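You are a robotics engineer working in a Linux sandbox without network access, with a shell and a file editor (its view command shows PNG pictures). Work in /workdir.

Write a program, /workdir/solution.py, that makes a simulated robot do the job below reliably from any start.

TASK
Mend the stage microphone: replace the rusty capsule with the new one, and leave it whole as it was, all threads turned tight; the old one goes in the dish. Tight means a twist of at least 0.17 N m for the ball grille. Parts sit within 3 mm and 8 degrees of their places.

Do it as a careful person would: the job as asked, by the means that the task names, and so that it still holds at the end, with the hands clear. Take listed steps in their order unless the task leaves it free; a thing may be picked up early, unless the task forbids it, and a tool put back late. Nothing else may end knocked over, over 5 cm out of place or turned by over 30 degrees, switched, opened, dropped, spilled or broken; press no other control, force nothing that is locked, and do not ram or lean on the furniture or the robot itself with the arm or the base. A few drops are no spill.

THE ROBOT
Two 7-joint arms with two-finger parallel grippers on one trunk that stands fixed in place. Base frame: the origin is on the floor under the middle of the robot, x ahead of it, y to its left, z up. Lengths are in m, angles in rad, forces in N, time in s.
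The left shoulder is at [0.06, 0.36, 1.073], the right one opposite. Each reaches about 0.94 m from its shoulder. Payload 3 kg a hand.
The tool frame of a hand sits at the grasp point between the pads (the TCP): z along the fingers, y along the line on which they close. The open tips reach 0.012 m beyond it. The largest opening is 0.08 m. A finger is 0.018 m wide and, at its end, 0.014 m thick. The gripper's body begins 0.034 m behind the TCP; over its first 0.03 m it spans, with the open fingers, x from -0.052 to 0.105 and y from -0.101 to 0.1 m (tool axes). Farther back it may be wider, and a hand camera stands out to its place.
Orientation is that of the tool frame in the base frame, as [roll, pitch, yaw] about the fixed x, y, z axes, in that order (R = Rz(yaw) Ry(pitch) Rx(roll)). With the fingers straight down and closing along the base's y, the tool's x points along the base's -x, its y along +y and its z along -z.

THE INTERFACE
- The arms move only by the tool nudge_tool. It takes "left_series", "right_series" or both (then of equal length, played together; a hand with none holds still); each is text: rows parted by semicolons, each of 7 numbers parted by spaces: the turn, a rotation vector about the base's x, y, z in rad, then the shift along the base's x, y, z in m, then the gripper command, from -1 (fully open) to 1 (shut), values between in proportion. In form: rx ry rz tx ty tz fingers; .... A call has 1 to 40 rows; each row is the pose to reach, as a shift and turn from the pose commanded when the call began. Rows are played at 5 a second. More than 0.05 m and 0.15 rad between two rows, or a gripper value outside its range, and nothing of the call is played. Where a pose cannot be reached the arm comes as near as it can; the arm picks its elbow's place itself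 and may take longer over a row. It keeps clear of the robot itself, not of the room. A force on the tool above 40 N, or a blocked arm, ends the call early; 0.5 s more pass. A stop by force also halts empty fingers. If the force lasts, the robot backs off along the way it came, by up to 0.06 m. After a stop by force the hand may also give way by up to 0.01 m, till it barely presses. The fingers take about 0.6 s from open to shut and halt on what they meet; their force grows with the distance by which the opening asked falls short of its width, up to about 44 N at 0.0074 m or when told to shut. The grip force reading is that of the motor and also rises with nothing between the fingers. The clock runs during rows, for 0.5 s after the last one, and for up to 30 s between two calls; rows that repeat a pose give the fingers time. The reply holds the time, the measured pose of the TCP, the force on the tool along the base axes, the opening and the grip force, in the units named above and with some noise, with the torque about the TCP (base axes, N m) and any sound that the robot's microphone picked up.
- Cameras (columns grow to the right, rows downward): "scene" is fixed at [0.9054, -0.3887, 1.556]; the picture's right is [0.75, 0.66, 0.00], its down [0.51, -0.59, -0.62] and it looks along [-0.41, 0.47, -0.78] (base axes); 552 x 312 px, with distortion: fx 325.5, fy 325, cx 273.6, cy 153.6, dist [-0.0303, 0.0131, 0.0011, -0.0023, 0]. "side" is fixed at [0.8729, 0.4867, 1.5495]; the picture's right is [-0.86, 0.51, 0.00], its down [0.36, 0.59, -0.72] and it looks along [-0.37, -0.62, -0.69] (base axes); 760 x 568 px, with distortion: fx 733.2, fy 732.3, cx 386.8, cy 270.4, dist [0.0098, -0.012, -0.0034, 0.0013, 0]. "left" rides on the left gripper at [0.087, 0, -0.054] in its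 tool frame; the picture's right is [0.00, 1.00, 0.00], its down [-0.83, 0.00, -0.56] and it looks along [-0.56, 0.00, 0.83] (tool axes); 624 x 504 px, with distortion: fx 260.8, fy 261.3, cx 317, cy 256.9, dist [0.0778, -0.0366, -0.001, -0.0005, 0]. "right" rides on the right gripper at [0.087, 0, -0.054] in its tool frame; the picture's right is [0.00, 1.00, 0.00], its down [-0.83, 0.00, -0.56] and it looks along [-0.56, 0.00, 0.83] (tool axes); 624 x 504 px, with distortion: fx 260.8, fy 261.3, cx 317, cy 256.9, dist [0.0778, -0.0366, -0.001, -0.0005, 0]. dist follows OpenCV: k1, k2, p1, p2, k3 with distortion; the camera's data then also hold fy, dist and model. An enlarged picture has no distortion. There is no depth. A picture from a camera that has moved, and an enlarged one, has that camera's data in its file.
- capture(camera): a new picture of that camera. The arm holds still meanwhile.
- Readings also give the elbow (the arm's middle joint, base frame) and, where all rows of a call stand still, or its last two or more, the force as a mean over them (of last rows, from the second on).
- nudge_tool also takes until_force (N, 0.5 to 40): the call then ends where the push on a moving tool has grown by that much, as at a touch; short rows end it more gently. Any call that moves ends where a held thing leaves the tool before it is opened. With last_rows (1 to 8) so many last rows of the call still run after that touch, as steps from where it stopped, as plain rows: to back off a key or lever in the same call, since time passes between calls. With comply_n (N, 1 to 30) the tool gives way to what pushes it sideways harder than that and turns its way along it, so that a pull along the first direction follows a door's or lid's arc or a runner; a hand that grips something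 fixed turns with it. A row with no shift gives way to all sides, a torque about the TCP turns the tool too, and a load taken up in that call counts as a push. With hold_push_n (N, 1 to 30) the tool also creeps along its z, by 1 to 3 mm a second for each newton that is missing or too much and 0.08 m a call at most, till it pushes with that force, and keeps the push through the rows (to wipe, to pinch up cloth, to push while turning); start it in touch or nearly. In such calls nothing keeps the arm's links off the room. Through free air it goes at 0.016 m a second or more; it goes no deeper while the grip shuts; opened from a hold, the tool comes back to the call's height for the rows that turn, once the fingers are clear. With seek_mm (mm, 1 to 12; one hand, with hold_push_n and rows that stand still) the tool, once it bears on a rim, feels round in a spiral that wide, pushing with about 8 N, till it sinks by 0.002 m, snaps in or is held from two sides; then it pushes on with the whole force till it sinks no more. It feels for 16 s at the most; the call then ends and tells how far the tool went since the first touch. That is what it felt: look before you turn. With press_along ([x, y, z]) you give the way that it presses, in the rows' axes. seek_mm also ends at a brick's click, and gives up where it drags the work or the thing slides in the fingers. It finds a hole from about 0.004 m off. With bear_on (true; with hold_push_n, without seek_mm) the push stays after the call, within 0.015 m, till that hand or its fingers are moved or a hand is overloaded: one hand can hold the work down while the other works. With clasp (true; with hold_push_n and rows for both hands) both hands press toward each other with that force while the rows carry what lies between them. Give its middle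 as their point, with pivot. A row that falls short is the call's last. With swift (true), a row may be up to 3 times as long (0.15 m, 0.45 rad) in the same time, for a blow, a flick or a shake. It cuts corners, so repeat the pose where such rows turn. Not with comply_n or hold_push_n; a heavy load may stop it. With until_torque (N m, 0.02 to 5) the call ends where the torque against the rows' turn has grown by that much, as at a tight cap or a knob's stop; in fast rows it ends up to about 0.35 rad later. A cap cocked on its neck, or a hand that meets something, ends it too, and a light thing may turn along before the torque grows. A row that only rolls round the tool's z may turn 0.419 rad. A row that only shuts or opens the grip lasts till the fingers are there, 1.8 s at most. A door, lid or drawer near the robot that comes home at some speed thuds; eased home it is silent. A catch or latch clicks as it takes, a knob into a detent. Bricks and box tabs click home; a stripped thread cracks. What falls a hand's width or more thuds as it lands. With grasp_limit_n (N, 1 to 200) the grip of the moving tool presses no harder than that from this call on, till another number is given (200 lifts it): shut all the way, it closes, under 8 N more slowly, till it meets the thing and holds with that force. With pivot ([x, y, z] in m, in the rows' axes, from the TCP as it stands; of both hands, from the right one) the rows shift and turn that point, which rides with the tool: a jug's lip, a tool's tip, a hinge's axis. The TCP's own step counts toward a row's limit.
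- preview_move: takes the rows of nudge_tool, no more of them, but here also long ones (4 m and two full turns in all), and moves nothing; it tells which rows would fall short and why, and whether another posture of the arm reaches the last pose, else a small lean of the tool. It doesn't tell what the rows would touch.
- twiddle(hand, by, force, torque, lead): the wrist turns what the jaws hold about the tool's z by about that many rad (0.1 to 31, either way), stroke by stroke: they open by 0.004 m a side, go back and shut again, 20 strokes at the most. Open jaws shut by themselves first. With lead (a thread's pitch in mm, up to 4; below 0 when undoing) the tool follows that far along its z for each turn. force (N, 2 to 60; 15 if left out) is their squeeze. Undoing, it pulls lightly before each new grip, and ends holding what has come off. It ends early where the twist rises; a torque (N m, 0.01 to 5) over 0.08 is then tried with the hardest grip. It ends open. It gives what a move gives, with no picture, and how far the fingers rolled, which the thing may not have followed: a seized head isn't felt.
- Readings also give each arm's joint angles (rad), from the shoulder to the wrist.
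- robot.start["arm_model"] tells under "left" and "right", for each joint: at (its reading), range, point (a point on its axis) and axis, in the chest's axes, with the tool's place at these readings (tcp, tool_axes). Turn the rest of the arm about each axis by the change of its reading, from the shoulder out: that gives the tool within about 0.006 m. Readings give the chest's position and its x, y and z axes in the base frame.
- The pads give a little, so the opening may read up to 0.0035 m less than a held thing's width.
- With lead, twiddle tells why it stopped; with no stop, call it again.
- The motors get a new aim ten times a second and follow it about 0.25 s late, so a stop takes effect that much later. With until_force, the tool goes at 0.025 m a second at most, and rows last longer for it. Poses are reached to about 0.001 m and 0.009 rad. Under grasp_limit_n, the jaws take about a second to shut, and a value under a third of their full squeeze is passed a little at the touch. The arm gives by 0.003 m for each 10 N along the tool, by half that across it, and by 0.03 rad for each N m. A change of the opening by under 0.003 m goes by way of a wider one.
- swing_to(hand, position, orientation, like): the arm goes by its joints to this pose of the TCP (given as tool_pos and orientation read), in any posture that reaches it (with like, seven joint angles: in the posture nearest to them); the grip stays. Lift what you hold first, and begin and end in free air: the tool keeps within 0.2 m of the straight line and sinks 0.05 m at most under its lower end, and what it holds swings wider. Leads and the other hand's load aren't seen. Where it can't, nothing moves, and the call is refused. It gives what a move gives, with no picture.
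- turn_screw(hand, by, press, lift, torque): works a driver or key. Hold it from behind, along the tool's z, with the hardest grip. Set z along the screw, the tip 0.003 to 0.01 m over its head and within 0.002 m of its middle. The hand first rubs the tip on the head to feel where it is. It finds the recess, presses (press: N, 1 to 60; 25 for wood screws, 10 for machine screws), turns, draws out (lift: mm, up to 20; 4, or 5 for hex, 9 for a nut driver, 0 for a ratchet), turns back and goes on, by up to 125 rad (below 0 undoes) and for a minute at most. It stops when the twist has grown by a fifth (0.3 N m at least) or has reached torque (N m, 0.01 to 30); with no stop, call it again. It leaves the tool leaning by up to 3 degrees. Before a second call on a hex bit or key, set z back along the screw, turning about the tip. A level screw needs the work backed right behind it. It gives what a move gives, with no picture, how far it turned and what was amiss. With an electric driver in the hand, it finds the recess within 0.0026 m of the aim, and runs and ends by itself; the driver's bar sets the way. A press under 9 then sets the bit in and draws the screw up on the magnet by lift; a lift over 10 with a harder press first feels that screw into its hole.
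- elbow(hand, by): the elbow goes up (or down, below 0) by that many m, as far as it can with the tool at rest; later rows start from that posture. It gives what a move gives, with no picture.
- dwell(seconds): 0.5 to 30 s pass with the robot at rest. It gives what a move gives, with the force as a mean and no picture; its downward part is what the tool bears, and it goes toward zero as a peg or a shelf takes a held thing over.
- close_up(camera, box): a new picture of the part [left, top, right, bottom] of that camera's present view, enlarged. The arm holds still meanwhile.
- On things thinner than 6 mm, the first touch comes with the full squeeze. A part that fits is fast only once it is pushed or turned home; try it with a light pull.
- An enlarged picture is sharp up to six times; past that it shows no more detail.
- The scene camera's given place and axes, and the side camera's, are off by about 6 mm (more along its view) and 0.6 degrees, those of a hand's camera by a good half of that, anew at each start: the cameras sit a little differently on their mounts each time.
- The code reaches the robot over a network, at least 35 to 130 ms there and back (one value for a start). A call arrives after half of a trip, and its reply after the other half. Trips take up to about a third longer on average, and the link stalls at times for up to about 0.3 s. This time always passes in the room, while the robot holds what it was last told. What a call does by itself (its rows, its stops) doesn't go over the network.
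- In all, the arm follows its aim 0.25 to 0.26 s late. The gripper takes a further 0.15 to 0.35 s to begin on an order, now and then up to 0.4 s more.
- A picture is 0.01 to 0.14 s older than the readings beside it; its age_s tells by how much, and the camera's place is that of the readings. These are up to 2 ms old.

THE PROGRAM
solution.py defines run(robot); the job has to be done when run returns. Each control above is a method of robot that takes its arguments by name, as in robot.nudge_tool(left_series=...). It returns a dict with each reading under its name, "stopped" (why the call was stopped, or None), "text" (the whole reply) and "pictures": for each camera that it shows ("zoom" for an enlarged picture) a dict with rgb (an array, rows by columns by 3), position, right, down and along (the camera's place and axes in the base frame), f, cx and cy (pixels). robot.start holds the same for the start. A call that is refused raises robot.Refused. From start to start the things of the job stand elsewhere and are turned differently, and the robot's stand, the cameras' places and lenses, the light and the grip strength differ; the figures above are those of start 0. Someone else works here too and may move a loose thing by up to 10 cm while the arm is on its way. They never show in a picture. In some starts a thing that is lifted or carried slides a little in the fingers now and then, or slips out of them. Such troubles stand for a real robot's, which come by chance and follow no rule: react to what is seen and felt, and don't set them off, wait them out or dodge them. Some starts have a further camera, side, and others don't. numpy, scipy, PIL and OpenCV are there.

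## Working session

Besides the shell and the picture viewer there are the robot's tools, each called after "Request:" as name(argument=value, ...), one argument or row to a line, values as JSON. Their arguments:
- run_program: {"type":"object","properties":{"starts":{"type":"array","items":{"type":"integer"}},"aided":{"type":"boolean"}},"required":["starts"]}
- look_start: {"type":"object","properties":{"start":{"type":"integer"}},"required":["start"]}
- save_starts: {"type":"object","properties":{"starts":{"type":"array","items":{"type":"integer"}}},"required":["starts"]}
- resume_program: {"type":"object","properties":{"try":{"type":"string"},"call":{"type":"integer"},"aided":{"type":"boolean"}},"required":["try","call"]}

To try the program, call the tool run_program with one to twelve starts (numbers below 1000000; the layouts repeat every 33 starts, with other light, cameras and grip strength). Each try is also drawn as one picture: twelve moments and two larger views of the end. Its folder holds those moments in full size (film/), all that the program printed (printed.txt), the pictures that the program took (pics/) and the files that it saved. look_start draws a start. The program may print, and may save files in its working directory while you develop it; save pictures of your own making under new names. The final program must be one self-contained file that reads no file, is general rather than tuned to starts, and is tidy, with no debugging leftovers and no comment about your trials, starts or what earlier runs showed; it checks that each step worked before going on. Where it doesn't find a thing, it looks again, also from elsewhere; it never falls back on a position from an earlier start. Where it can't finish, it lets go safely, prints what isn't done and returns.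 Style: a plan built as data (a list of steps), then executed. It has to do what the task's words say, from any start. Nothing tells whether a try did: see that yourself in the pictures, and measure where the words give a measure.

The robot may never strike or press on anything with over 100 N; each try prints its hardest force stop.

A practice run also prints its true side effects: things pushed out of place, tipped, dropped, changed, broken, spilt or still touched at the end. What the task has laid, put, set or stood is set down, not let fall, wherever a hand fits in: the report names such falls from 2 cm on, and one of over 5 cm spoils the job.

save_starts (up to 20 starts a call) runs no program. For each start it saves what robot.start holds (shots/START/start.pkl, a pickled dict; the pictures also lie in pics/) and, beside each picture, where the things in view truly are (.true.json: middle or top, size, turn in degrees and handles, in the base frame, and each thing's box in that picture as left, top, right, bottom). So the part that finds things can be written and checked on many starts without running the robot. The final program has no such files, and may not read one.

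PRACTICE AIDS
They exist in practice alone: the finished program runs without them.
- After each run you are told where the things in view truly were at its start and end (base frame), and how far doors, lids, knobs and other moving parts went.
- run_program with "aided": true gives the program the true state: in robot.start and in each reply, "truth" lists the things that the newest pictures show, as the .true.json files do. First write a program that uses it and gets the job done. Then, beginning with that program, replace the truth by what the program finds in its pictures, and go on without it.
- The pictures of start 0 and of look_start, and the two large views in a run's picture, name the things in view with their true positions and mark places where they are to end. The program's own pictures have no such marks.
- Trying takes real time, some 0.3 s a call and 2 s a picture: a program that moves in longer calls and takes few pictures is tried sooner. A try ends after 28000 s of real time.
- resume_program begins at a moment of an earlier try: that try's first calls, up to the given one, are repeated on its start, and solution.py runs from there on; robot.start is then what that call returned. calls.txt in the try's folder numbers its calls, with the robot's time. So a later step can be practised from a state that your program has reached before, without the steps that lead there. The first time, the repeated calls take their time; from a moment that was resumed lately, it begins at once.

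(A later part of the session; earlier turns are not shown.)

```bash
cd /workdir && cat > lib_dev.py <<'E'
import pickle, json, glob, numpy as np
def load(s):
    d=pickle.load(open(f'shots/{s}/start.pkl','rb'))
    T={}
    for f in glob.glob(f'shots/{s}/pics/*.true.json'):
        cam=f.split('_')[-1].split('.')[0]
        for t in json.load(open(f))['things']:
            T.setdefault(t['name'],dict(t,cams=[]))['cams'].append(cam)
    return d,T
E
python3 -c "
from lib_dev import *
for s in range(33):
    d,T=load(s)
    print(s,list(d['pictures']),[d['pictures'][c]['rgb'].shape[:2] for c in d['pictures']],d['left_tool_pos'],d['right_tool_pos'],d['chest position'])
    for n,t in T.items():
        if n in('marker','drive','charger switch'): continue
        print('    ',n,t.get('centre',t.get('top')),t.get('size'),t.get('yaw'),t.get('tilt'),t.get('foot_top_z'),t['cams'])
"
```

```text
0 ['scene', 'right', 'left', 'side'] [(312, 552), (504, 624), (504, 624), (568, 760)] [0.6131, 0.2952, 1.1271] [0.5604, -0.2278, 1.1686] [0.0, 0.0002, 1.0729]
     stage microphone handle [0.649, 0.092, 0.82] [0.116, 0.116, 0.139] -50.0 0 [0.75, 0.889] ['side', 'scene', 'right', 'left']
     new capsule [0.778, 0.054, 0.766] [0.024, 0.024, 0.033] -133.0 0 [0.75, 0.783] ['side', 'scene', 'right', 'left']
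     ball grille [0.649, 0.092, 0.907] [0.051, 0.051, 0.054] -50.0 0 [0.88, 0.934] ['side', 'scene', 'right', 'left']
     scrap [0.702, -0.112, 0.754] [0.094, 0.114] -97.0 None None ['side', 'scene', 'right', 'left']
1 ['scene', 'right', 'left', 'side'] [(312, 552), (504, 624), (504, 624), (568, 760)] [0.5474, 0.3948, 1.0763] [0.5672, -0.1111, 1.1751] [0.0, 0.0002, 1.0732]
     stage microphone handle [0.785, 0.199, 0.82] [0.116, 0.116, 0.139] -117.0 0 [0.75, 0.889] ['side', 'scene', 'right', 'left']
     new capsule [0.786, 0.039, 0.766] [0.024, 0.024, 0.033] -22.0 0 [0.75, 0.783] ['side', 'scene', 'right', 'left']
     ball grille [0.785, 0.199, 0.907] [0.051, 0.051, 0.054] -117.0 0 [0.88, 0.934] ['side', 'scene', 'right', 'left']
     scrap [0.84, -0.095, 0.754] [0.094, 0.114] -90.0 None None ['side', 'scene', 'right', 'left']
2 ['scene', 'right', 'left', 'side'] [(312, 552), (504, 624), (504, 624), (568, 760)] [0.459, 0.4345, 1.128] [0.406, -0.0609, 1.0735] [-0.0001, -0.0, 1.0731]
     stage microphone handle [0.775, 0.316, 0.82] [0.116, 0.116, 0.139] -123.0 0 [0.75, 0.889] ['side', 'scene', 'right', 'left']
     new capsule [0.854, 0.106, 0.766] [0.024, 0.024, 0.033] 109.0 0 [0.75, 0.783] ['side', 'scene', 'right', 'left']
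     ball grille [0.775, 0.316, 0.907] [0.051, 0.051, 0.054] -123.0 0 [0.88, 0.934] ['side', 'scene', 'right', 'left']
     scrap [0.679, 0.06, 0.754] [0.094, 0.114] 154.0 None None ['side', 'scene', 'right', 'left']
     dish [0.679, 0.06, 0.761] [0.1, 0.12, 0.022] 154.0 0 [0.75, 0.772] ['side', 'scene', 'right', 'left']
3 ['scene', 'right', 'left', 'side'] [(312, 552), (504, 624), (504, 624), (568, 760)] [0.5298, 0.4156, 1.0934] [0.5941, -0.1303, 1.1729] [0.0002, 0.0001, 1.0728]
     stage microphone handle [0.773, 0.223, 0.82] [0.116, 0.116, 0.139] -57.0 0 [0.75, 0.889] ['side', 'scene', 'right', 'left']
     new capsule [0.73, 0.085, 0.766] [0.024, 0.024, 0.033] 48.0 0 [0.75, 0.783] ['side', 'scene', 'right', 'left']
     ball grille [0.773, 0.223, 0.907] [0.051, 0.051, 0.054] -57.0 0 [0.88, 0.934] ['side', 'scene', 'right', 'left']
     scrap [0.79, -0.045, 0.754] [0.094, 0.114] -90.0 None None ['side', 'scene', 'right', 'left']
4 ['scene', 'right', 'left', 'side'] [(312, 552), (504, 624), (504, 624), (568, 760)] [0.5156, 0.2642, 1.106] [0.6022, -0.1849, 1.1457] [0.0001, 0.0, 1.0729]
     stage microphone handle [0.793, 0.163, 0.82] [0.116, 0.116, 0.139] -120.0 0 [0.75, 0.889] ['side', 'scene', 'right', 'left']
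     new capsule [0.713, 0.053, 0.766] [0.024, 0.024, 0.033] 165.0 0 [0.75, 0.783] ['side', 'scene', 'right', 'left']
     ball grille [0.793, 0.163, 0.907] [0.051, 0.051, 0.054] -120.0 0 [0.88, 0.934] ['side', 'scene', 'right', 'left']
     scrap [0.79, -0.045, 0.754] [0.094, 0.114] -90.0 None None ['side', 'scene', 'right', 'left']
5 ['scene', 'right', 'left', 'side'] [(312, 552), (504, 624), (504, 624), (568, 760)] [0.5688, 0.2503, 1.1675] [0.5644, -0.2003, 1.1117] [-0.0001, 0.0001, 1.0731]
     stage microphone handle [0.721, 0.093, 0.82] [0.116, 0.116, 0.139] -124.0 0 [0.75, 0.889] ['side', 'scene', 'right', 'left']
     new capsule [0.717, -0.04, 0.766] [0.024, 0.024, 0.033] 146.0 0 [0.75, 0.783] ['side', 'scene', 'right', 'left']
     ball grille [0.721, 0.093, 0.907] [0.051, 0.051, 0.054] -124.0 0 [0.88, 0.934] ['side', 'scene', 'right', 'left']
     scrap [0.79, -0.145, 0.754] [0.094, 0.114] -90.0 None None ['side', 'scene', 'right', 'left']
     dish [0.79, -0.145, 0.761] [0.1, 0.12, 0.022] -90.0 0 [0.75, 0.772] ['side', 'scene', 'right', 'left']
6 ['scene', 'right', 'left', 'side'] [(312, 552), (504, 624), (504, 624), (568, 760)] [0.4784, 0.3, 1.1509] [0.5558, -0.2472, 1.0751] [-0.0001, -0.0001, 1.0732]
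     stage microphone handle [0.8, 0.098, 0.82] [0.116, 0.116, 0.139] -90.0 0 [0.75, 0.889] ['side', 'scene', 'right', 'left']
     new capsule [0.812, 0.006, 0.766] [0.024, 0.024, 0.033] 166.0 0 [0.75, 0.783] ['side', 'scene', 'right', 'left']
     ball grille [0.8, 0.098, 0.907] [0.051, 0.051, 0.054] -90.0 0 [0.88, 0.934] ['side', 'scene', 'right', 'left']
     scrap [0.722, -0.047, 0.754] [0.094, 0.114] -180.0 None None ['side', 'scene', 'right', 'left']
     dish [0.722, -0.047, 0.761] [0.1, 0.12, 0.022] -180.0 0 [0.75, 0.772] ['side', 'scene', 'right', 'left']
7 ['scene', 'right', 'left', 'side'] [(312, 552), (504, 624), (504, 624), (568, 760)] [0.5951, 0.3304, 1.1684] [0.5952, -0.2593, 1.1027] [-0.0001, 0.0, 1.073]
     stage microphone handle [0.733, 0.075, 0.82] [0.116, 0.116, 0.139] -66.0 0 [0.75, 0.889] ['side', 'scene', 'right', 'left']
     new capsule [0.769, -0.078, 0.766] [0.024, 0.024, 0.033] 10.0 0 [0.75, 0.783] ['side', 'scene', 'right', 'left']
     ball grille [0.733, 0.075, 0.907] [0.051, 0.051, 0.054] -66.0 0 [0.88, 0.934] ['side', 'scene', 'right', 'left']
     scrap [0.74, -0.195, 0.754] [0.094, 0.114] -90.0 None None ['side', 'scene', 'right', 'left']
     dish [0.74, -0.195, 0.761] [0.1, 0.12, 0.022] -90.0 0 [0.75, 0.772] ['side', 'scene', 'right', 'left']
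8 ['scene', 'right', 'left', 'side'] [(312, 552), (504, 624), (504, 624), (568, 760)] [0.4646, 0.4187, 1.0866] [0.6063, -0.0694, 1.1324] [0.0001, 0.0, 1.0729]
     stage microphone handle [0.679, 0.226, 0.82] [0.116, 0.116, 0.139] -88.0 0 [0.75, 0.889] ['side', 'scene', 'right', 'left']
     new capsule [0.822, 0.133, 0.766] [0.024, 0.024, 0.033] -166.0 0 [0.75, 0.783] ['side', 'scene', 'right', 'left']
     ball grille [0.679, 0.226, 0.907] [0.051, 0.051, 0.054] -88.0 0 [0.88, 0.934] ['side', 'scene', 'right', 'left']
     scrap [0.69, -0.045, 0.754] [0.094, 0.114] -90.0 None None ['side', 'scene', 'right', 'left']
     dish [0.69, -0.045, 0.761] [0.1, 0.12, 0.022] -90.0 0 [0.75, 0.772] ['side', 'scene', 'right', 'left']
     guitar pick [0.819, -0.019, 0.751] [0.024, 0.029, 0.001] -90.0 0 [0.75, 0.751] ['side', 'scene', 'right', 'left']
     tin lid [0.85, 0.06, 0.778] [0.082, 0.081, 0.01] -90.0 0 [0.773, 0.783] ['side', 'scene', 'right', 'left']
9 ['scene', 'right', 'left', 'side'] [(312, 552), (504, 624), (504, 624), (568, 760)] [0.5616, 0.3196, 1.129] [0.6168, -0.1785, 1.1734] [-0.0002, 0.0, 1.073]
     stage microphone handle [0.768, 0.089, 0.82] [0.116, 0.116, 0.139] -42.0 0 [0.75, 0.889] ['side', 'scene', 'right', 'left']
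     new capsule [0.744, -0.056, 0.766] [0.024, 0.024, 0.033] -165.0 0 [0.75, 0.783] ['side', 'scene', 'right', 'left']
     ball grille [0.768, 0.089, 0.907] [0.051, 0.051, 0.054] -42.0 0 [0.88, 0.934] ['side', 'scene', 'right', 'left']
     scrap [0.79, -0.145, 0.754] [0.094, 0.114] -90.0 None None ['side', 'scene', 'right', 'left']
10 ['scene', 'right', 'left', 'side'] [(312, 552), (504, 624), (504, 624), (568, 760)] [0.5513, 0.2827, 1.158] [0.571, -0.2515, 1.0925] [-0.0002, -0.0001, 1.0729]
     stage microphone handle [0.664, 0.073, 0.82] [0.116, 0.116, 0.139] -84.0 0 [0.75, 0.889] ['side', 'scene', 'right', 'left']
     new capsule [0.794, 0.112, 0.766] [0.024, 0.024, 0.033] 61.0 0 [0.75, 0.783] ['side', 'scene', 'right', 'left']
     ball grille [0.664, 0.073, 0.907] [0.051, 0.051, 0.054] -84.0 0 [0.88, 0.934] ['side', 'scene', 'right', 'left']
     scrap [0.728, -0.114, 0.754] [0.094, 0.114] 165.0 None None ['side', 'scene', 'right', 'left']
     dish [0.728, -0.114, 0.761] [0.1, 0.12, 0.022] 165.0 0 [0.75, 0.772] ['side', 'scene', 'right', 'left']
11 ['scene', 'right', 'left', 'side'] [(312, 552), (504, 624), (504, 624), (568, 760)] [0.5267, 0.3177, 1.1274] [0.6711, -0.1355, 1.108] [0.0001, -0.0001, 1.073]
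     stage microphone handle [0.801, 0.237, 0.82] [0.116, 0.116, 0.139] -155.0 0 [0.75, 0.889] ['side', 'scene', 'right', 'left']
     new capsule [0.684, 0.102, 0.766] [0.024, 0.024, 0.033] 11.0 0 [0.75, 0.783] ['side', 'scene', 'right', 'left']
     ball grille [0.801, 0.237, 0.907] [0.051, 0.051, 0.054] -155.0 0 [0.88, 0.934] ['side', 'scene', 'right', 'left']
     scrap [0.79, 0.005, 0.754] [0.094, 0.114] -90.0 None None ['side', 'scene', 'right', 'left']
     dish [0.79, 0.005, 0.761] [0.1, 0.12, 0.022] -90.0 0 [0.75, 0.772] ['side', 'scene', 'right', 'left']
12 ['scene', 'right', 'left', 'side'] [(312, 552), (504, 624), (504, 624), (568, 760)] [0.4661, 0.2748, 1.176] [0.6037, -0.1775, 1.0779] [-0.0001, 0.0001, 1.0731]
     stage microphone handle [0.763, 0.168, 0.82] [0.116, 0.116, 0.139] -129.0 0 [0.75, 0.889] ['side', 'scene', 'right', 'left']
     new capsule [0.708, -0.005, 0.766] [0.024, 0.024, 0.033] 31.0 0 [0.75, 0.783] ['side', 'scene', 'right', 'left']
     ball grille [0.763, 0.168, 0.907] [0.051, 0.051, 0.054] -129.0 0 [0.88, 0.934] ['side', 'scene', 'right', 'left']
     scrap [0.74, -0.095, 0.754] [0.094, 0.114] -90.0 None None ['side', 'scene', 'right', 'left']
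     dish [0.74, -0.095, 0.761] [0.1, 0.12, 0.022] -90.0 0 [0.75, 0.772] ['side', 'scene', 'right', 'left']
     guitar pick [0.869, -0.069, 0.751] [0.024, 0.029, 0.001] -90.0 0 [0.75, 0.751] ['side', 'scene', 'right', 'left']
13 ['scene', 'right', 'left', 'side'] [(312, 552), (504, 624), (504, 624), (568, 760)] [0.5933, 0.3542, 1.1454] [0.4069, -0.0547, 1.0987] [0.0001, -0.0, 1.073]
     stage microphone handle [0.747, 0.21, 0.82] [0.116, 0.116, 0.139] -113.0 0 [0.75, 0.889] ['side', 'scene', 'right', 'left']
     new capsule [0.826, 0.036, 0.766] [0.024, 0.024, 0.033] -122.0 0 [0.75, 0.783] ['side', 'scene', 'right', 'left']
     ball grille [0.747, 0.21, 0.907] [0.051, 0.051, 0.054] -113.0 0 [0.88, 0.934] ['side', 'scene', 'right', 'left']
     scrap [0.79, -0.095, 0.754] [0.094, 0.114] -90.0 None None ['side', 'scene', 'right', 'left']
14 ['scene', 'right', 'left', 'side'] [(312, 552), (504, 624), (504, 624), (568, 760)] [0.5081, 0.3388, 1.1177] [0.5867, -0.2457, 1.1681] [0.0, -0.0001, 1.0731]
     stage microphone handle [0.764, 0.127, 0.82] [0.116, 0.116, 0.139] -100.0 0 [0.75, 0.889] ['side', 'scene', 'right', 'left']
     new capsule [0.824, -0.01, 0.766] [0.024, 0.024, 0.033] -57.0 0 [0.75, 0.783] ['side', 'scene', 'right', 'left']
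     ball grille [0.764, 0.127, 0.907] [0.051, 0.051, 0.054] -100.0 0 [0.88, 0.934] ['side', 'scene', 'right', 'left']
     scrap [0.79, -0.095, 0.754] [0.094, 0.114] -90.0 None None ['side', 'scene', 'right', 'left']
15 ['scene', 'right', 'left', 'side'] [(312, 552), (504, 624), (504, 624), (568, 760)] [0.5177, 0.243, 1.1499] [0.6531, -0.1381, 1.1583] [0.0, 0.0001, 1.0731]
     stage microphone handle [0.708, 0.126, 0.82] [0.116, 0.116, 0.139] -108.0 0 [0.75, 0.889] ['side', 'scene', 'right', 'left']
     new capsule [0.661, 0.015, 0.766] [0.024, 0.024, 0.033] 162.0 0 [0.75, 0.783] ['side', 'scene', 'right', 'left']
     ball grille [0.708, 0.126, 0.907] [0.051, 0.051, 0.054] -108.0 0 [0.88, 0.934] ['side', 'scene', 'right', 'left']
     scrap [0.69, -0.145, 0.754] [0.094, 0.114] -90.0 None None ['side', 'scene', 'right', 'left']
     dish [0.69, -0.145, 0.761] [0.1, 0.12, 0.022] -90.0 0 [0.75, 0.772] ['side', 'scene', 'right', 'left']
     tin lid [0.85, -0.04, 0.778] [0.082, 0.081, 0.01] -90.0 0 [0.773, 0.783] ['side', 'scene', 'right', 'left']
     guitar pick [0.819, -0.119, 0.751] [0.024, 0.029, 0.001] -90.0 0 [0.75, 0.751] ['side', 'scene', 'right', 'left']
16 ['scene', 'right', 'left', 'side'] [(312, 552), (504, 624), (504, 624), (568, 760)] [0.4485, 0.3647, 1.0961] [0.5848, -0.1111, 1.1615] [-0.0002, -0.0001, 1.0731]
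     stage microphone handle [0.734, 0.209, 0.82] [0.116, 0.116, 0.139] -113.0 0 [0.75, 0.889] ['side', 'scene', 'right', 'left']
     new capsule [0.818, 0.092, 0.766] [0.024, 0.024, 0.033] 129.0 0 [0.75, 0.783] ['side', 'scene', 'right', 'left']
     ball grille [0.734, 0.209, 0.907] [0.051, 0.051, 0.054] -113.0 0 [0.88, 0.934] ['side', 'scene', 'right', 'left']
     scrap [0.79, -0.095, 0.754] [0.094, 0.114] -90.0 None None ['side', 'scene', 'right', 'left']
17 ['scene', 'right', 'left', 'side'] [(312, 552), (504, 624), (504, 624), (568, 760)] [0.5236, 0.4522, 1.1464] [0.5969, -0.1391, 1.0798] [0.0001, 0.0001, 1.0731]
     stage microphone handle [0.786, 0.258, 0.82] [0.116, 0.116, 0.139] -129.0 0 [0.75, 0.889] ['side', 'scene', 'right', 'left']
     new capsule [0.744, 0.139, 0.766] [0.024, 0.024, 0.033] -153.0 0 [0.75, 0.783] ['side', 'scene', 'right', 'left']
     ball grille [0.786, 0.258, 0.907] [0.051, 0.051, 0.054] -129.0 0 [0.88, 0.934] ['side', 'scene', 'right', 'left']
     scrap [0.771, -0.025, 0.754] [0.094, 0.114] 148.0 None None ['side', 'scene', 'right', 'left']
     dish [0.771, -0.025, 0.761] [0.1, 0.12, 0.022] 148.0 0 [0.75, 0.772] ['side', 'scene', 'right', 'left']
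18 ['scene', 'right', 'left', 'side'] [(312, 552), (504, 624), (504, 624), (568, 760)] [0.5653, 0.3211, 1.1319] [0.4767, -0.2149, 1.1514] [0.0001, 0.0001, 1.073]
     stage microphone handle [0.688, 0.101, 0.82] [0.116, 0.116, 0.139] -71.0 0 [0.75, 0.889] ['side', 'scene', 'right', 'left']
     new capsule [0.706, -0.02, 0.766] [0.024, 0.024, 0.033] -7.0 0 [0.75, 0.783] ['side', 'scene', 'right', 'left']
     ball grille [0.688, 0.101, 0.907] [0.051, 0.051, 0.054] -71.0 0 [0.88, 0.934] ['side', 'scene', 'right', 'left']
     scrap [0.69, -0.145, 0.754] [0.094, 0.114] -90.0 None None ['side', 'scene', 'right', 'left']
19 ['scene', 'right', 'left', 'side'] [(312, 552), (504, 624), (504, 624), (568, 760)] [0.4669, 0.4182, 1.1798] [0.6358, -0.0867, 1.1469] [0.0, -0.0001, 1.073]
     stage microphone handle [0.713, 0.236, 0.82] [0.116, 0.116, 0.139] -149.0 0 [0.75, 0.889] ['side', 'scene', 'right', 'left']
     new capsule [0.717, 0.12, 0.766] [0.024, 0.024, 0.033] -48.0 0 [0.75, 0.783] ['side', 'scene', 'right', 'left']
     ball grille [0.713, 0.236, 0.907] [0.051, 0.051, 0.054] -149.0 0 [0.88, 0.934] ['side', 'scene', 'right', 'left']
     scrap [0.74, 0.005, 0.754] [0.094, 0.114] -90.0 None None ['side', 'scene', 'right', 'left']
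     dish [0.74, 0.005, 0.761] [0.1, 0.12, 0.022] -90.0 0 [0.75, 0.772] ['side', 'scene', 'right', 'left']
20 ['scene', 'right', 'left', 'side'] [(312, 552), (504, 624), (504, 624), (568, 760)] [0.4366, 0.4001, 1.1331] [0.4852, 0.0022, 1.1201] [-0.0, 0.0, 1.073]
     stage microphone handle [0.663, 0.261, 0.82] [0.116, 0.116, 0.139] -73.0 0 [0.75, 0.889] ['side', 'scene', 'right', 'left']
     new capsule [0.811, 0.203, 0.766] [0.024, 0.024, 0.033] -8.0 0 [0.75, 0.783] ['side', 'scene', 'right', 'left']
     ball grille [0.663, 0.261, 0.907] [0.051, 0.051, 0.054] -73.0 0 [0.88, 0.934] ['side', 'scene', 'right', 'left']
     scrap [0.62, 0.079, 0.754] [0.094, 0.114] -171.0 None None ['side', 'scene', 'right', 'left']
     dish [0.62, 0.079, 0.761] [0.1, 0.12, 0.022] -171.0 0 [0.75, 0.772] ['side', 'scene', 'right', 'left']
21 ['scene', 'right', 'left', 'side'] [(312, 552), (504, 624), (504, 624), (568, 760)] [0.5192, 0.3068, 1.1324] [0.6569, -0.2031, 1.1052] [0.0002, -0.0, 1.0728]
     stage microphone handle [0.789, 0.182, 0.82] [0.116, 0.116, 0.139] -143.0 0 [0.75, 0.889] ['side', 'scene', 'right', 'left']
     new capsule [0.714, -0.083, 0.766] [0.024, 0.024, 0.033] -107.0 0 [0.75, 0.783] ['side', 'scene', 'right', 'left']
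     ball grille [0.789, 0.182, 0.907] [0.051, 0.051, 0.054] -143.0 0 [0.88, 0.934] ['side', 'scene', 'right', 'left']
     scrap [0.861, -0.008, 0.754] [0.094, 0.114] 37.0 None None ['side', 'scene', 'right', 'left']
     dish [0.861, -0.008, 0.761] [0.1, 0.12, 0.022] 37.0 0 [0.75, 0.772] ['side', 'scene', 'right', 'left']
22 ['scene', 'right', 'left', 'side'] [(312, 552), (504, 624), (504, 624), (568, 760)] [0.4192, 0.4046, 1.1017] [0.6322, -0.0653, 1.1611] [-0.0, 0.0001, 1.073]
     stage microphone handle [0.82, 0.279, 0.82] [0.116, 0.116, 0.139] -104.0 0 [0.75, 0.889] ['side', 'scene', 'right', 'left']
     new capsule [0.774, 0.168, 0.766] [0.024, 0.024, 0.033] 5.0 0 [0.75, 0.783] ['side', 'scene', 'right', 'left']
     ball grille [0.82, 0.279, 0.907] [0.051, 0.051, 0.054] -104.0 0 [0.88, 0.934] ['side', 'scene', 'right', 'left']
     scrap [0.79, 0.005, 0.754] [0.094, 0.114] -90.0 None None ['side', 'scene', 'right', 'left']
     dish [0.79, 0.005, 0.761] [0.1, 0.12, 0.022] -90.0 0 [0.75, 0.772] ['side', 'scene', 'right', 'left']
23 ['scene', 'right', 'left', 'side'] [(312, 552), (504, 624), (504, 624), (568, 760)] [0.4638, 0.3889, 1.1161] [0.4053, -0.0647, 1.0799] [0.0001, -0.0002, 1.0729]
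     stage microphone handle [0.771, 0.31, 0.82] [0.116, 0.116, 0.139] -138.0 0 [0.75, 0.889] ['side', 'scene', 'right', 'left']
     new capsule [0.851, 0.074, 0.766] [0.024, 0.024, 0.033] 84.0 0 [0.75, 0.783] ['side', 'scene', 'right', 'left']
     ball grille [0.771, 0.31, 0.907] [0.051, 0.051, 0.054] -138.0 0 [0.88, 0.934] ['side', 'scene', 'right', 'left']
     scrap [0.7, 0.109, 0.754] [0.094, 0.114] 149.0 None None ['side', 'scene', 'right', 'left']
24 ['scene', 'right', 'left', 'side'] [(312, 552), (504, 624), (504, 624), (568, 760)] [0.4068, 0.3862, 1.0878] [0.5577, -0.1093, 1.1787] [-0.0001, 0.0001, 1.073]
     stage microphone handle [0.715, 0.233, 0.82] [0.116, 0.116, 0.139] -120.0 0 [0.75, 0.889] ['side', 'scene', 'right', 'left']
     new capsule [0.862, 0.283, 0.766] [0.024, 0.024, 0.033] 111.0 0 [0.75, 0.783] ['side', 'scene', 'right', 'left']
     ball grille [0.715, 0.233, 0.907] [0.051, 0.051, 0.054] -120.0 0 [0.88, 0.934] ['side', 'scene', 'right', 'left']
     scrap [0.746, 0.031, 0.754] [0.094, 0.114] 61.0 None None ['side', 'scene', 'right', 'left']
25 ['scene', 'right', 'left', 'side'] [(312, 552), (504, 624), (504, 624), (568, 760)] [0.5662, 0.2679, 1.0887] [0.5096, -0.1485, 1.1784] [-0.0001, 0.0002, 1.073]
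     stage microphone handle [0.809, 0.13, 0.82] [0.116, 0.116, 0.139] -93.0 0 [0.75, 0.889] ['side', 'scene', 'right', 'left']
     new capsule [0.768, -0.06, 0.766] [0.024, 0.024, 0.033] 76.0 0 [0.75, 0.783] ['side', 'scene', 'right', 'left']
     ball grille [0.809, 0.13, 0.907] [0.051, 0.051, 0.054] -93.0 0 [0.88, 0.934] ['side', 'scene', 'right', 'left']
     scrap [0.79, -0.145, 0.754] [0.094, 0.114] -90.0 None None ['side', 'scene', 'right', 'left']
26 ['scene', 'right', 'left', 'side'] [(312, 552), (504, 624), (504, 624), (568, 760)] [0.4952, 0.2826, 1.164] [0.6642, -0.1587, 1.13] [-0.0001, 0.0001, 1.073]
     stage microphone handle [0.765, 0.161, 0.82] [0.116, 0.116, 0.139] -79.0 0 [0.75, 0.889] ['side', 'scene', 'right', 'left']
     new capsule [0.634, -0.042, 0.766] [0.024, 0.024, 0.033] 54.0 0 [0.75, 0.783] ['side', 'scene', 'right', 'left']
     ball grille [0.765, 0.161, 0.907] [0.051, 0.051, 0.054] -79.0 0 [0.88, 0.934] ['side', 'scene', 'right', 'left']
     scrap [0.74, -0.095, 0.754] [0.094, 0.114] -90.0 None None ['side', 'scene', 'right', 'left']
     dish [0.74, -0.095, 0.761] [0.1, 0.12, 0.022] -90.0 0 [0.75, 0.772] ['side', 'scene', 'right', 'left']
     guitar pick [0.869, -0.069, 0.751] [0.024, 0.029, 0.001] -90.0 0 [0.75, 0.751] ['side', 'scene', 'right', 'left']
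27 ['scene', 'right', 'left', 'side'] [(312, 552), (504, 624), (504, 624), (568, 760)] [0.4697, 0.2577, 1.0966] [0.6368, -0.2786, 1.1435] [0.0001, 0.0002, 1.0731]
     stage microphone handle [0.718, 0.098, 0.82] [0.116, 0.116, 0.139] -90.0 0 [0.75, 0.889] ['side', 'scene', 'right', 'left']
     new capsule [0.765, -0.008, 0.766] [0.024, 0.024, 0.033] 9.0 0 [0.75, 0.783] ['side', 'scene', 'right', 'left']
     ball grille [0.718, 0.098, 0.907] [0.051, 0.051, 0.054] -90.0 0 [0.88, 0.934] ['side', 'scene', 'right', 'left']
     scrap [0.732, -0.115, 0.754] [0.094, 0.114] 81.0 None None ['side', 'scene', 'right', 'left']
     dish [0.732, -0.115, 0.761] [0.1, 0.12, 0.022] 81.0 0 [0.75, 0.772] ['side', 'scene', 'right', 'left']
28 ['scene', 'right', 'left', 'side'] [(312, 552), (504, 624), (504, 624), (568, 760)] [0.4736, 0.2164, 1.0979] [0.6309, -0.1414, 1.0937] [-0.0, 0.0, 1.0729]
     stage microphone handle [0.627, 0.117, 0.82] [0.116, 0.116, 0.139] -95.0 0 [0.75, 0.889] ['side', 'scene', 'right', 'left']
     new capsule [0.76, 0.001, 0.766] [0.024, 0.024, 0.033] 158.0 0 [0.75, 0.783] ['side', 'scene', 'right', 'left']
     ball grille [0.627, 0.117, 0.907] [0.051, 0.051, 0.054] -95.0 0 [0.88, 0.934] ['side', 'scene', 'right', 'left']
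     scrap [0.621, -0.065, 0.754] [0.094, 0.114] 162.0 None None ['side', 'scene', 'right', 'left']
     dish [0.621, -0.065, 0.761] [0.1, 0.12, 0.022] 162.0 0 [0.75, 0.772] ['side', 'scene', 'right', 'left']
     guitar pick [0.819, -0.069, 0.751] [0.024, 0.029, 0.001] -90.0 0 [0.75, 0.751] ['side', 'side', 'side', 'scene', 'scene', 'scene', 'right', 'right', 'right', 'left', 'left', 'left']
     tin lid [0.85, 0.01, 0.778] [0.082, 0.081, 0.01] -90.0 0 [0.773, 0.783] ['side', 'scene', 'right', 'left']
     pick tin [0.85, 0.01, 0.765] [0.076, 0.076, 0.03] -90.0 0 [0.75, 0.78] ['side', 'scene', 'right', 'left']
29 ['scene', 'right', 'left', 'side'] [(312, 552), (504, 624), (504, 624), (568, 760)] [0.4274, 0.3626, 1.1526] [0.4056, -0.0619, 1.0834] [-0.0002, 0.0002, 1.073]
     stage microphone handle [0.7, 0.214, 0.82] [0.116, 0.116, 0.139] -61.0 0 [0.75, 0.889] ['side', 'scene', 'right', 'left']
     new capsule [0.658, -0.011, 0.766] [0.024, 0.024, 0.033] 150.0 0 [0.75, 0.783] ['side', 'scene', 'right', 'left']
     ball grille [0.7, 0.214, 0.907] [0.051, 0.051, 0.054] -61.0 0 [0.88, 0.934] ['side', 'scene', 'right', 'left']
     scrap [0.568, 0.023, 0.754] [0.094, 0.114] 7.0 None None ['side', 'scene', 'right', 'left']
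     dish [0.568, 0.023, 0.761] [0.1, 0.12, 0.022] 7.0 0 [0.75, 0.772] ['side', 'scene', 'right', 'left']
30 ['scene', 'right', 'left', 'side'] [(312, 552), (504, 624), (504, 624), (568, 760)] [0.5073, 0.4403, 1.0951] [0.5212, -0.103, 1.1752] [-0.0002, -0.0001, 1.0732]
     stage microphone handle [0.833, 0.325, 0.82] [0.116, 0.116, 0.139] -89.0 0 [0.75, 0.889] ['side', 'scene', 'right', 'left']
     new capsule [0.803, 0.107, 0.766] [0.024, 0.024, 0.033] -171.0 0 [0.75, 0.783] ['side', 'scene', 'right', 'left']
     ball grille [0.833, 0.325, 0.907] [0.051, 0.051, 0.054] -89.0 0 [0.88, 0.934] ['side', 'scene', 'right', 'left']
     scrap [0.84, 0.005, 0.754] [0.094, 0.114] -90.0 None None ['side', 'scene', 'right', 'left']
31 ['scene', 'right', 'left', 'side'] [(312, 552), (504, 624), (504, 624), (568, 760)] [0.4953, 0.3093, 1.138] [0.4809, -0.0633, 1.1405] [-0.0, 0.0, 1.0728]
     stage microphone handle [0.697, 0.234, 0.82] [0.116, 0.116, 0.139] -98.0 0 [0.75, 0.889] ['side', 'scene', 'right', 'left']
     new capsule [0.777, 0.054, 0.766] [0.024, 0.024, 0.033] 3.0 0 [0.75, 0.783] ['side', 'scene', 'right', 'left']
     ball grille [0.697, 0.234, 0.907] [0.051, 0.051, 0.054] -98.0 0 [0.88, 0.934] ['side', 'scene', 'right', 'left']
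     scrap [0.74, -0.045, 0.754] [0.094, 0.114] -90.0 None None ['side', 'scene', 'right', 'left']
32 ['scene', 'right', 'left', 'side'] [(312, 552), (504, 624), (504, 624), (568, 760)] [0.4136, 0.3184, 1.0963] [0.6244, -0.1271, 1.1484] [0.0001, -0.0001, 1.073]
     stage microphone handle [0.745, 0.216, 0.82] [0.116, 0.116, 0.139] -86.0 0 [0.75, 0.889] ['side', 'scene', 'right', 'left']
     new capsule [0.619, 0.087, 0.766] [0.024, 0.024, 0.033] 152.0 0 [0.75, 0.783] ['side', 'scene', 'right', 'left']
     ball grille [0.745, 0.216, 0.907] [0.051, 0.051, 0.054] -86.0 0 [0.88, 0.934] ['side', 'scene', 'right', 'left']
     scrap [0.69, -0.045, 0.754] [0.094, 0.114] -90.0 None None ['side', 'scene', 'right', 'left']
     dish [0.69, -0.045, 0.761] [0.1, 0.12, 0.022] -90.0 0 [0.75, 0.772] ['side', 'scene', 'right', 'left']
```

```bash
cd /workdir && mkdir -p v && python3 -c "
from lib_dev import *
from PIL import Image
for cam,nm,sc in (('scene','scene',1),('side','side',0.66),('right','right',0.8)):
  for part in range(3):
    ims=[]
    for s in range(part*12,min(33,part*12+12)):
        d,T=load(s); im=Image.fromarray(d['pictures'][cam]['rgb']); ims.append(im.resize((int(im.width*sc),int(im.height*sc))))
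    w,h=ims[0].size
    M=Image.new('RGB',(w*4,h*3))
    for i,im in enumerate(ims): M.paste(im,((i%4)*w,(i//4)*h))
    M.save(f'v/m_{nm}{part}.png')
"
```

```text
(no output)
```

View /workdir/v/m_right0.png

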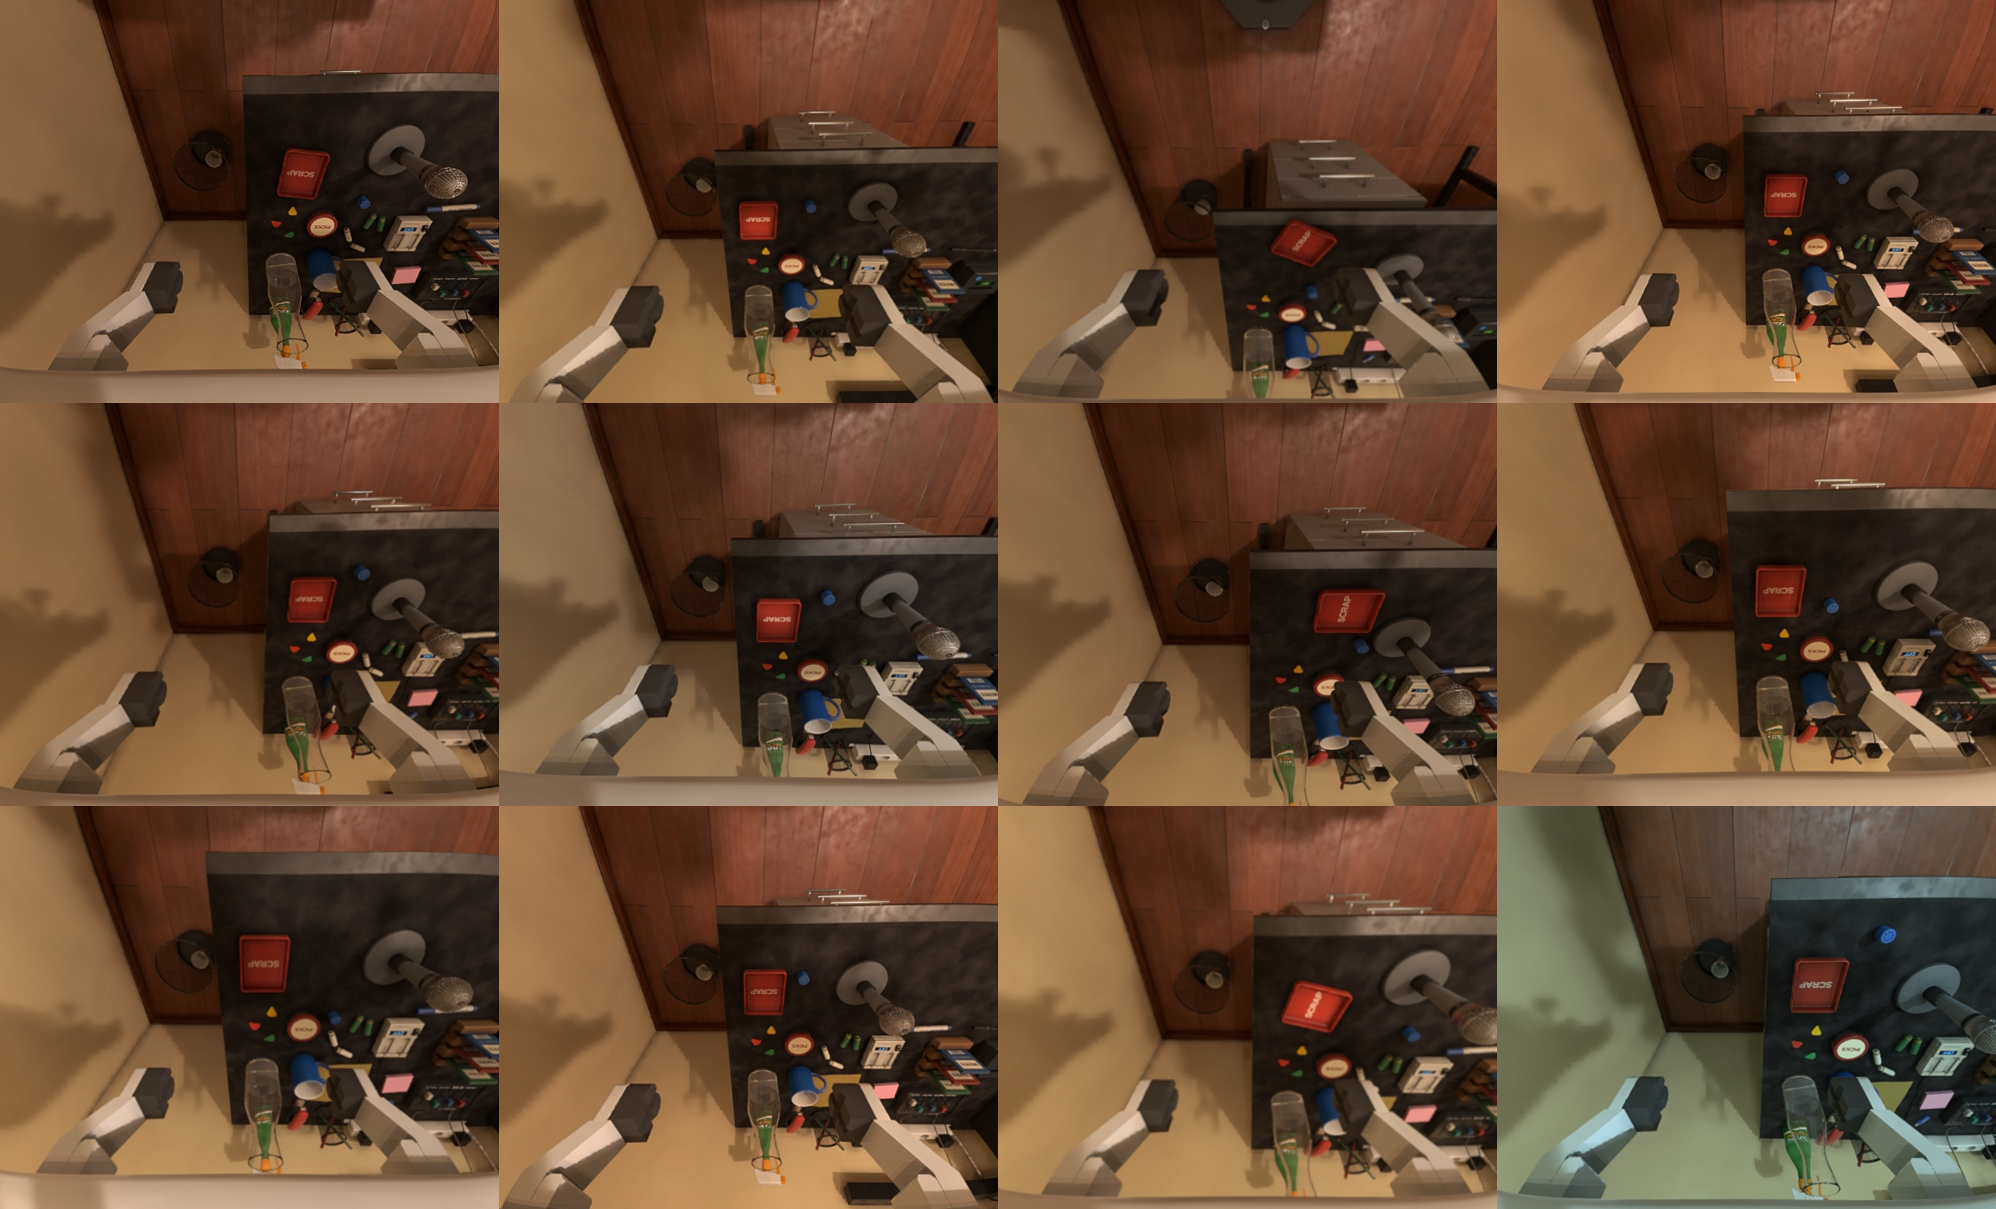

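View /workdir/v/m_side1.png

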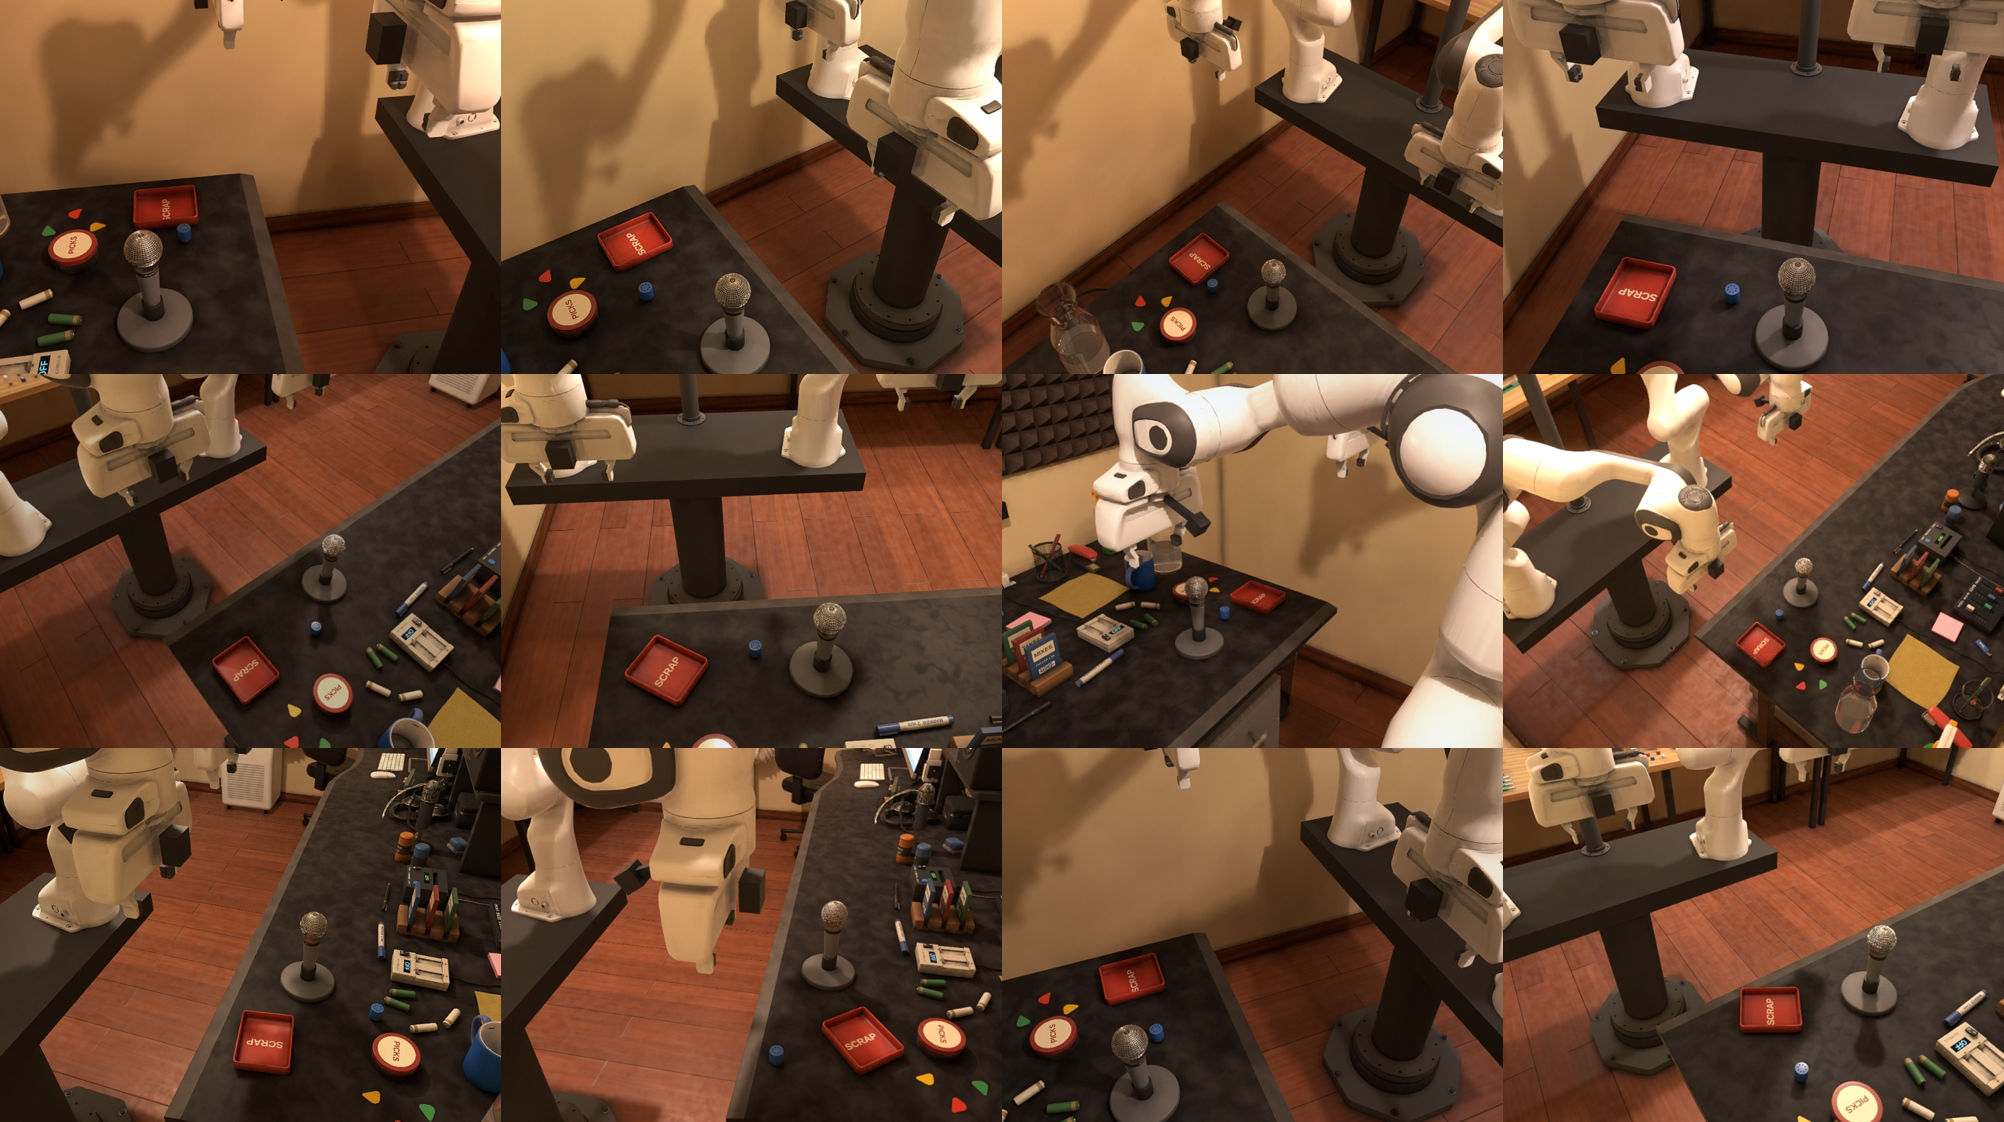

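```bash
cd /workdir && cat > base.py <<'E'
import numpy as np, json, pickle
from scipy.spatial.transform import Rotation as Rot
DOWN=np.array([[-1.,0,0],[0,1,0],[0,0,-1]])
def Rz(a): return Rot.from_rotvec([0,0,a]).as_matrix()
class B:
    def __init__(s,robot):
        s.r=robot; s.last=robot.start; s.g={'left':-1.,'right':-1.}; s.T={}
        s.upd(robot.start)
    def upd(s,rep):
        if 'left_tool_pos' in rep: s.last=rep
        for t in rep.get('truth',[]) or []:
            if isinstance(t,dict): s.T[t['name']]=t
        return rep
    def pos(s,h): return np.array(s.last[h+'_tool_pos'])
    def rot(s,h): return Rot.from_euler('xyz',s.last[h+'_orientation']).as_matrix()
    def show(s,h,tag=''):
        r=s.last
        print(tag,'t',r['t'],'pos',r[h+'_tool_pos'],'ori',r[h+'_orientation'],'F',r[h+'_force'],'M',r[h+'_wrist_torque'],'w',r[h+'_width'],'gf',r[h+'_grasp_force'],'q',r[h+'_joint angles'],'stop',r['stopped'])
    def rows(s,h,p,R,step=0.04,astep=0.13,hold=0):
        p0,R0=s.pos(h),s.rot(h)
        d=np.asarray(p)-p0; rv=Rot.from_matrix((R if R is not None else R0)@R0.T).as_rotvec()
        n=int(max(1,np.ceil(np.linalg.norm(d)/step),np.ceil(np.linalg.norm(rv)/astep)))
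        rows=[list(rv*k/n)+list(d*k/n)+[s.g[h]] for k in range(1,n+1)]
        return rows+[rows[-1]]*hold
    def txt(s,rows): return '; '.join(' '.join('%.5f'%v for v in r) for r in rows)
    def move(s,h,p,R=None,step=0.04,astep=0.13,hold=0,**kw):
        return s.upd(s.r.nudge_tool(**{h+'_series':s.txt(s.rows(h,p,R,step,astep,hold))},**kw))
    def preview(s,h,p,R=None):
        return s.r.preview_move(**{h+'_series':s.txt(s.rows(h,p,R))})
    def grip(s,h,g,n=1,**kw):
        s.g[h]=g
        return s.upd(s.r.nudge_tool(**{h+'_series':s.txt([[0]*6+[g]]*n)},**kw))
    def call(s,name,**kw): return s.upd(getattr(s.r,name)(**kw))
def proj(c,P):
    d=np.asarray(P)-c['position']; z=d@c['along']
    return np.array([c['cx']+c['f']*(d@c['right'])/z,c['cy']+c['f']*(d@c['down'])/z]),z
def zoom(b,cam,P,half,name):
    c=b.call('capture',camera=cam)['pictures'][cam]
    (u,v),z=proj(c,P); k=c['f']*half/z
    H,W=c['rgb'].shape[:2]
    rep=b.call('close_up',camera=cam,box=[int(max(0,u-k)),int(max(0,v-k)),int(min(W,u+k)),int(min(H,v+k))])
    pickle.dump((c,rep['pictures']['zoom']),open(name+'.pkl','wb'))
    return rep
E
cat > e1.py <<'E'
def run(robot):
    b=B(robot)
    print(robot.start.get('truth'))
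    print([m for m in dir(robot) if not m.startswith('_')])
    g=np.array(b.T['ball grille']['centre']); c=np.array(b.T['new capsule']['centre'])
    rep=b.move('right',c+[0,0,0.25],DOWN)
    print(rep['text'],list(rep),list(rep['pictures']))
    rep=b.move('right',c+[0,0,0.06],Rz(0.8)@DOWN)
    b.show('right')
    rep=zoom(b,'right',c,0.03,'z1'); print(rep['text'],list(rep),{k:(v if k!='rgb' else v.shape) for k,v in rep['pictures']['zoom'].items()})
    b.move('right',c+[0,0,0.28],Rz(0.8)@DOWN)
    b.move('left',b.pos('left')+[-0.1,0.15,0])
    b.move('right',g+[0,0,0.08],Rz(0.8)@DOWN)
    zoom(b,'right',g,0.05,'z2')
    print(b.preview('right',g+[0,0,0.0],Rz(0.8)@DOWN))
    # side view with left
    R=np.array([[0,0,1.],[1,0,0],[0,-1,0]]).T
    R=np.column_stack([[0,0,1.],np.cross([0,-1,0],[0,0,1.]),[0,-1,0]])
    R=Rot.from_rotvec([0.5,0,0]).as_matrix()@R
    print(b.preview('left',g+[0,0.12,-0.02],R)['text'])
    b.move('left',g+[0,0.2,0.1],R); b.show('left')
    b.move('left',g+[0,0.12,-0.05],R); b.show('left')
    zoom(b,'left',g+[0,0,-0.06],0.1,'z3')
    zoom(b,'left',g+[0,0,-0.01],0.045,'z4')
E
cat base.py e1.py > solution.py
```

```text
(no output)
```

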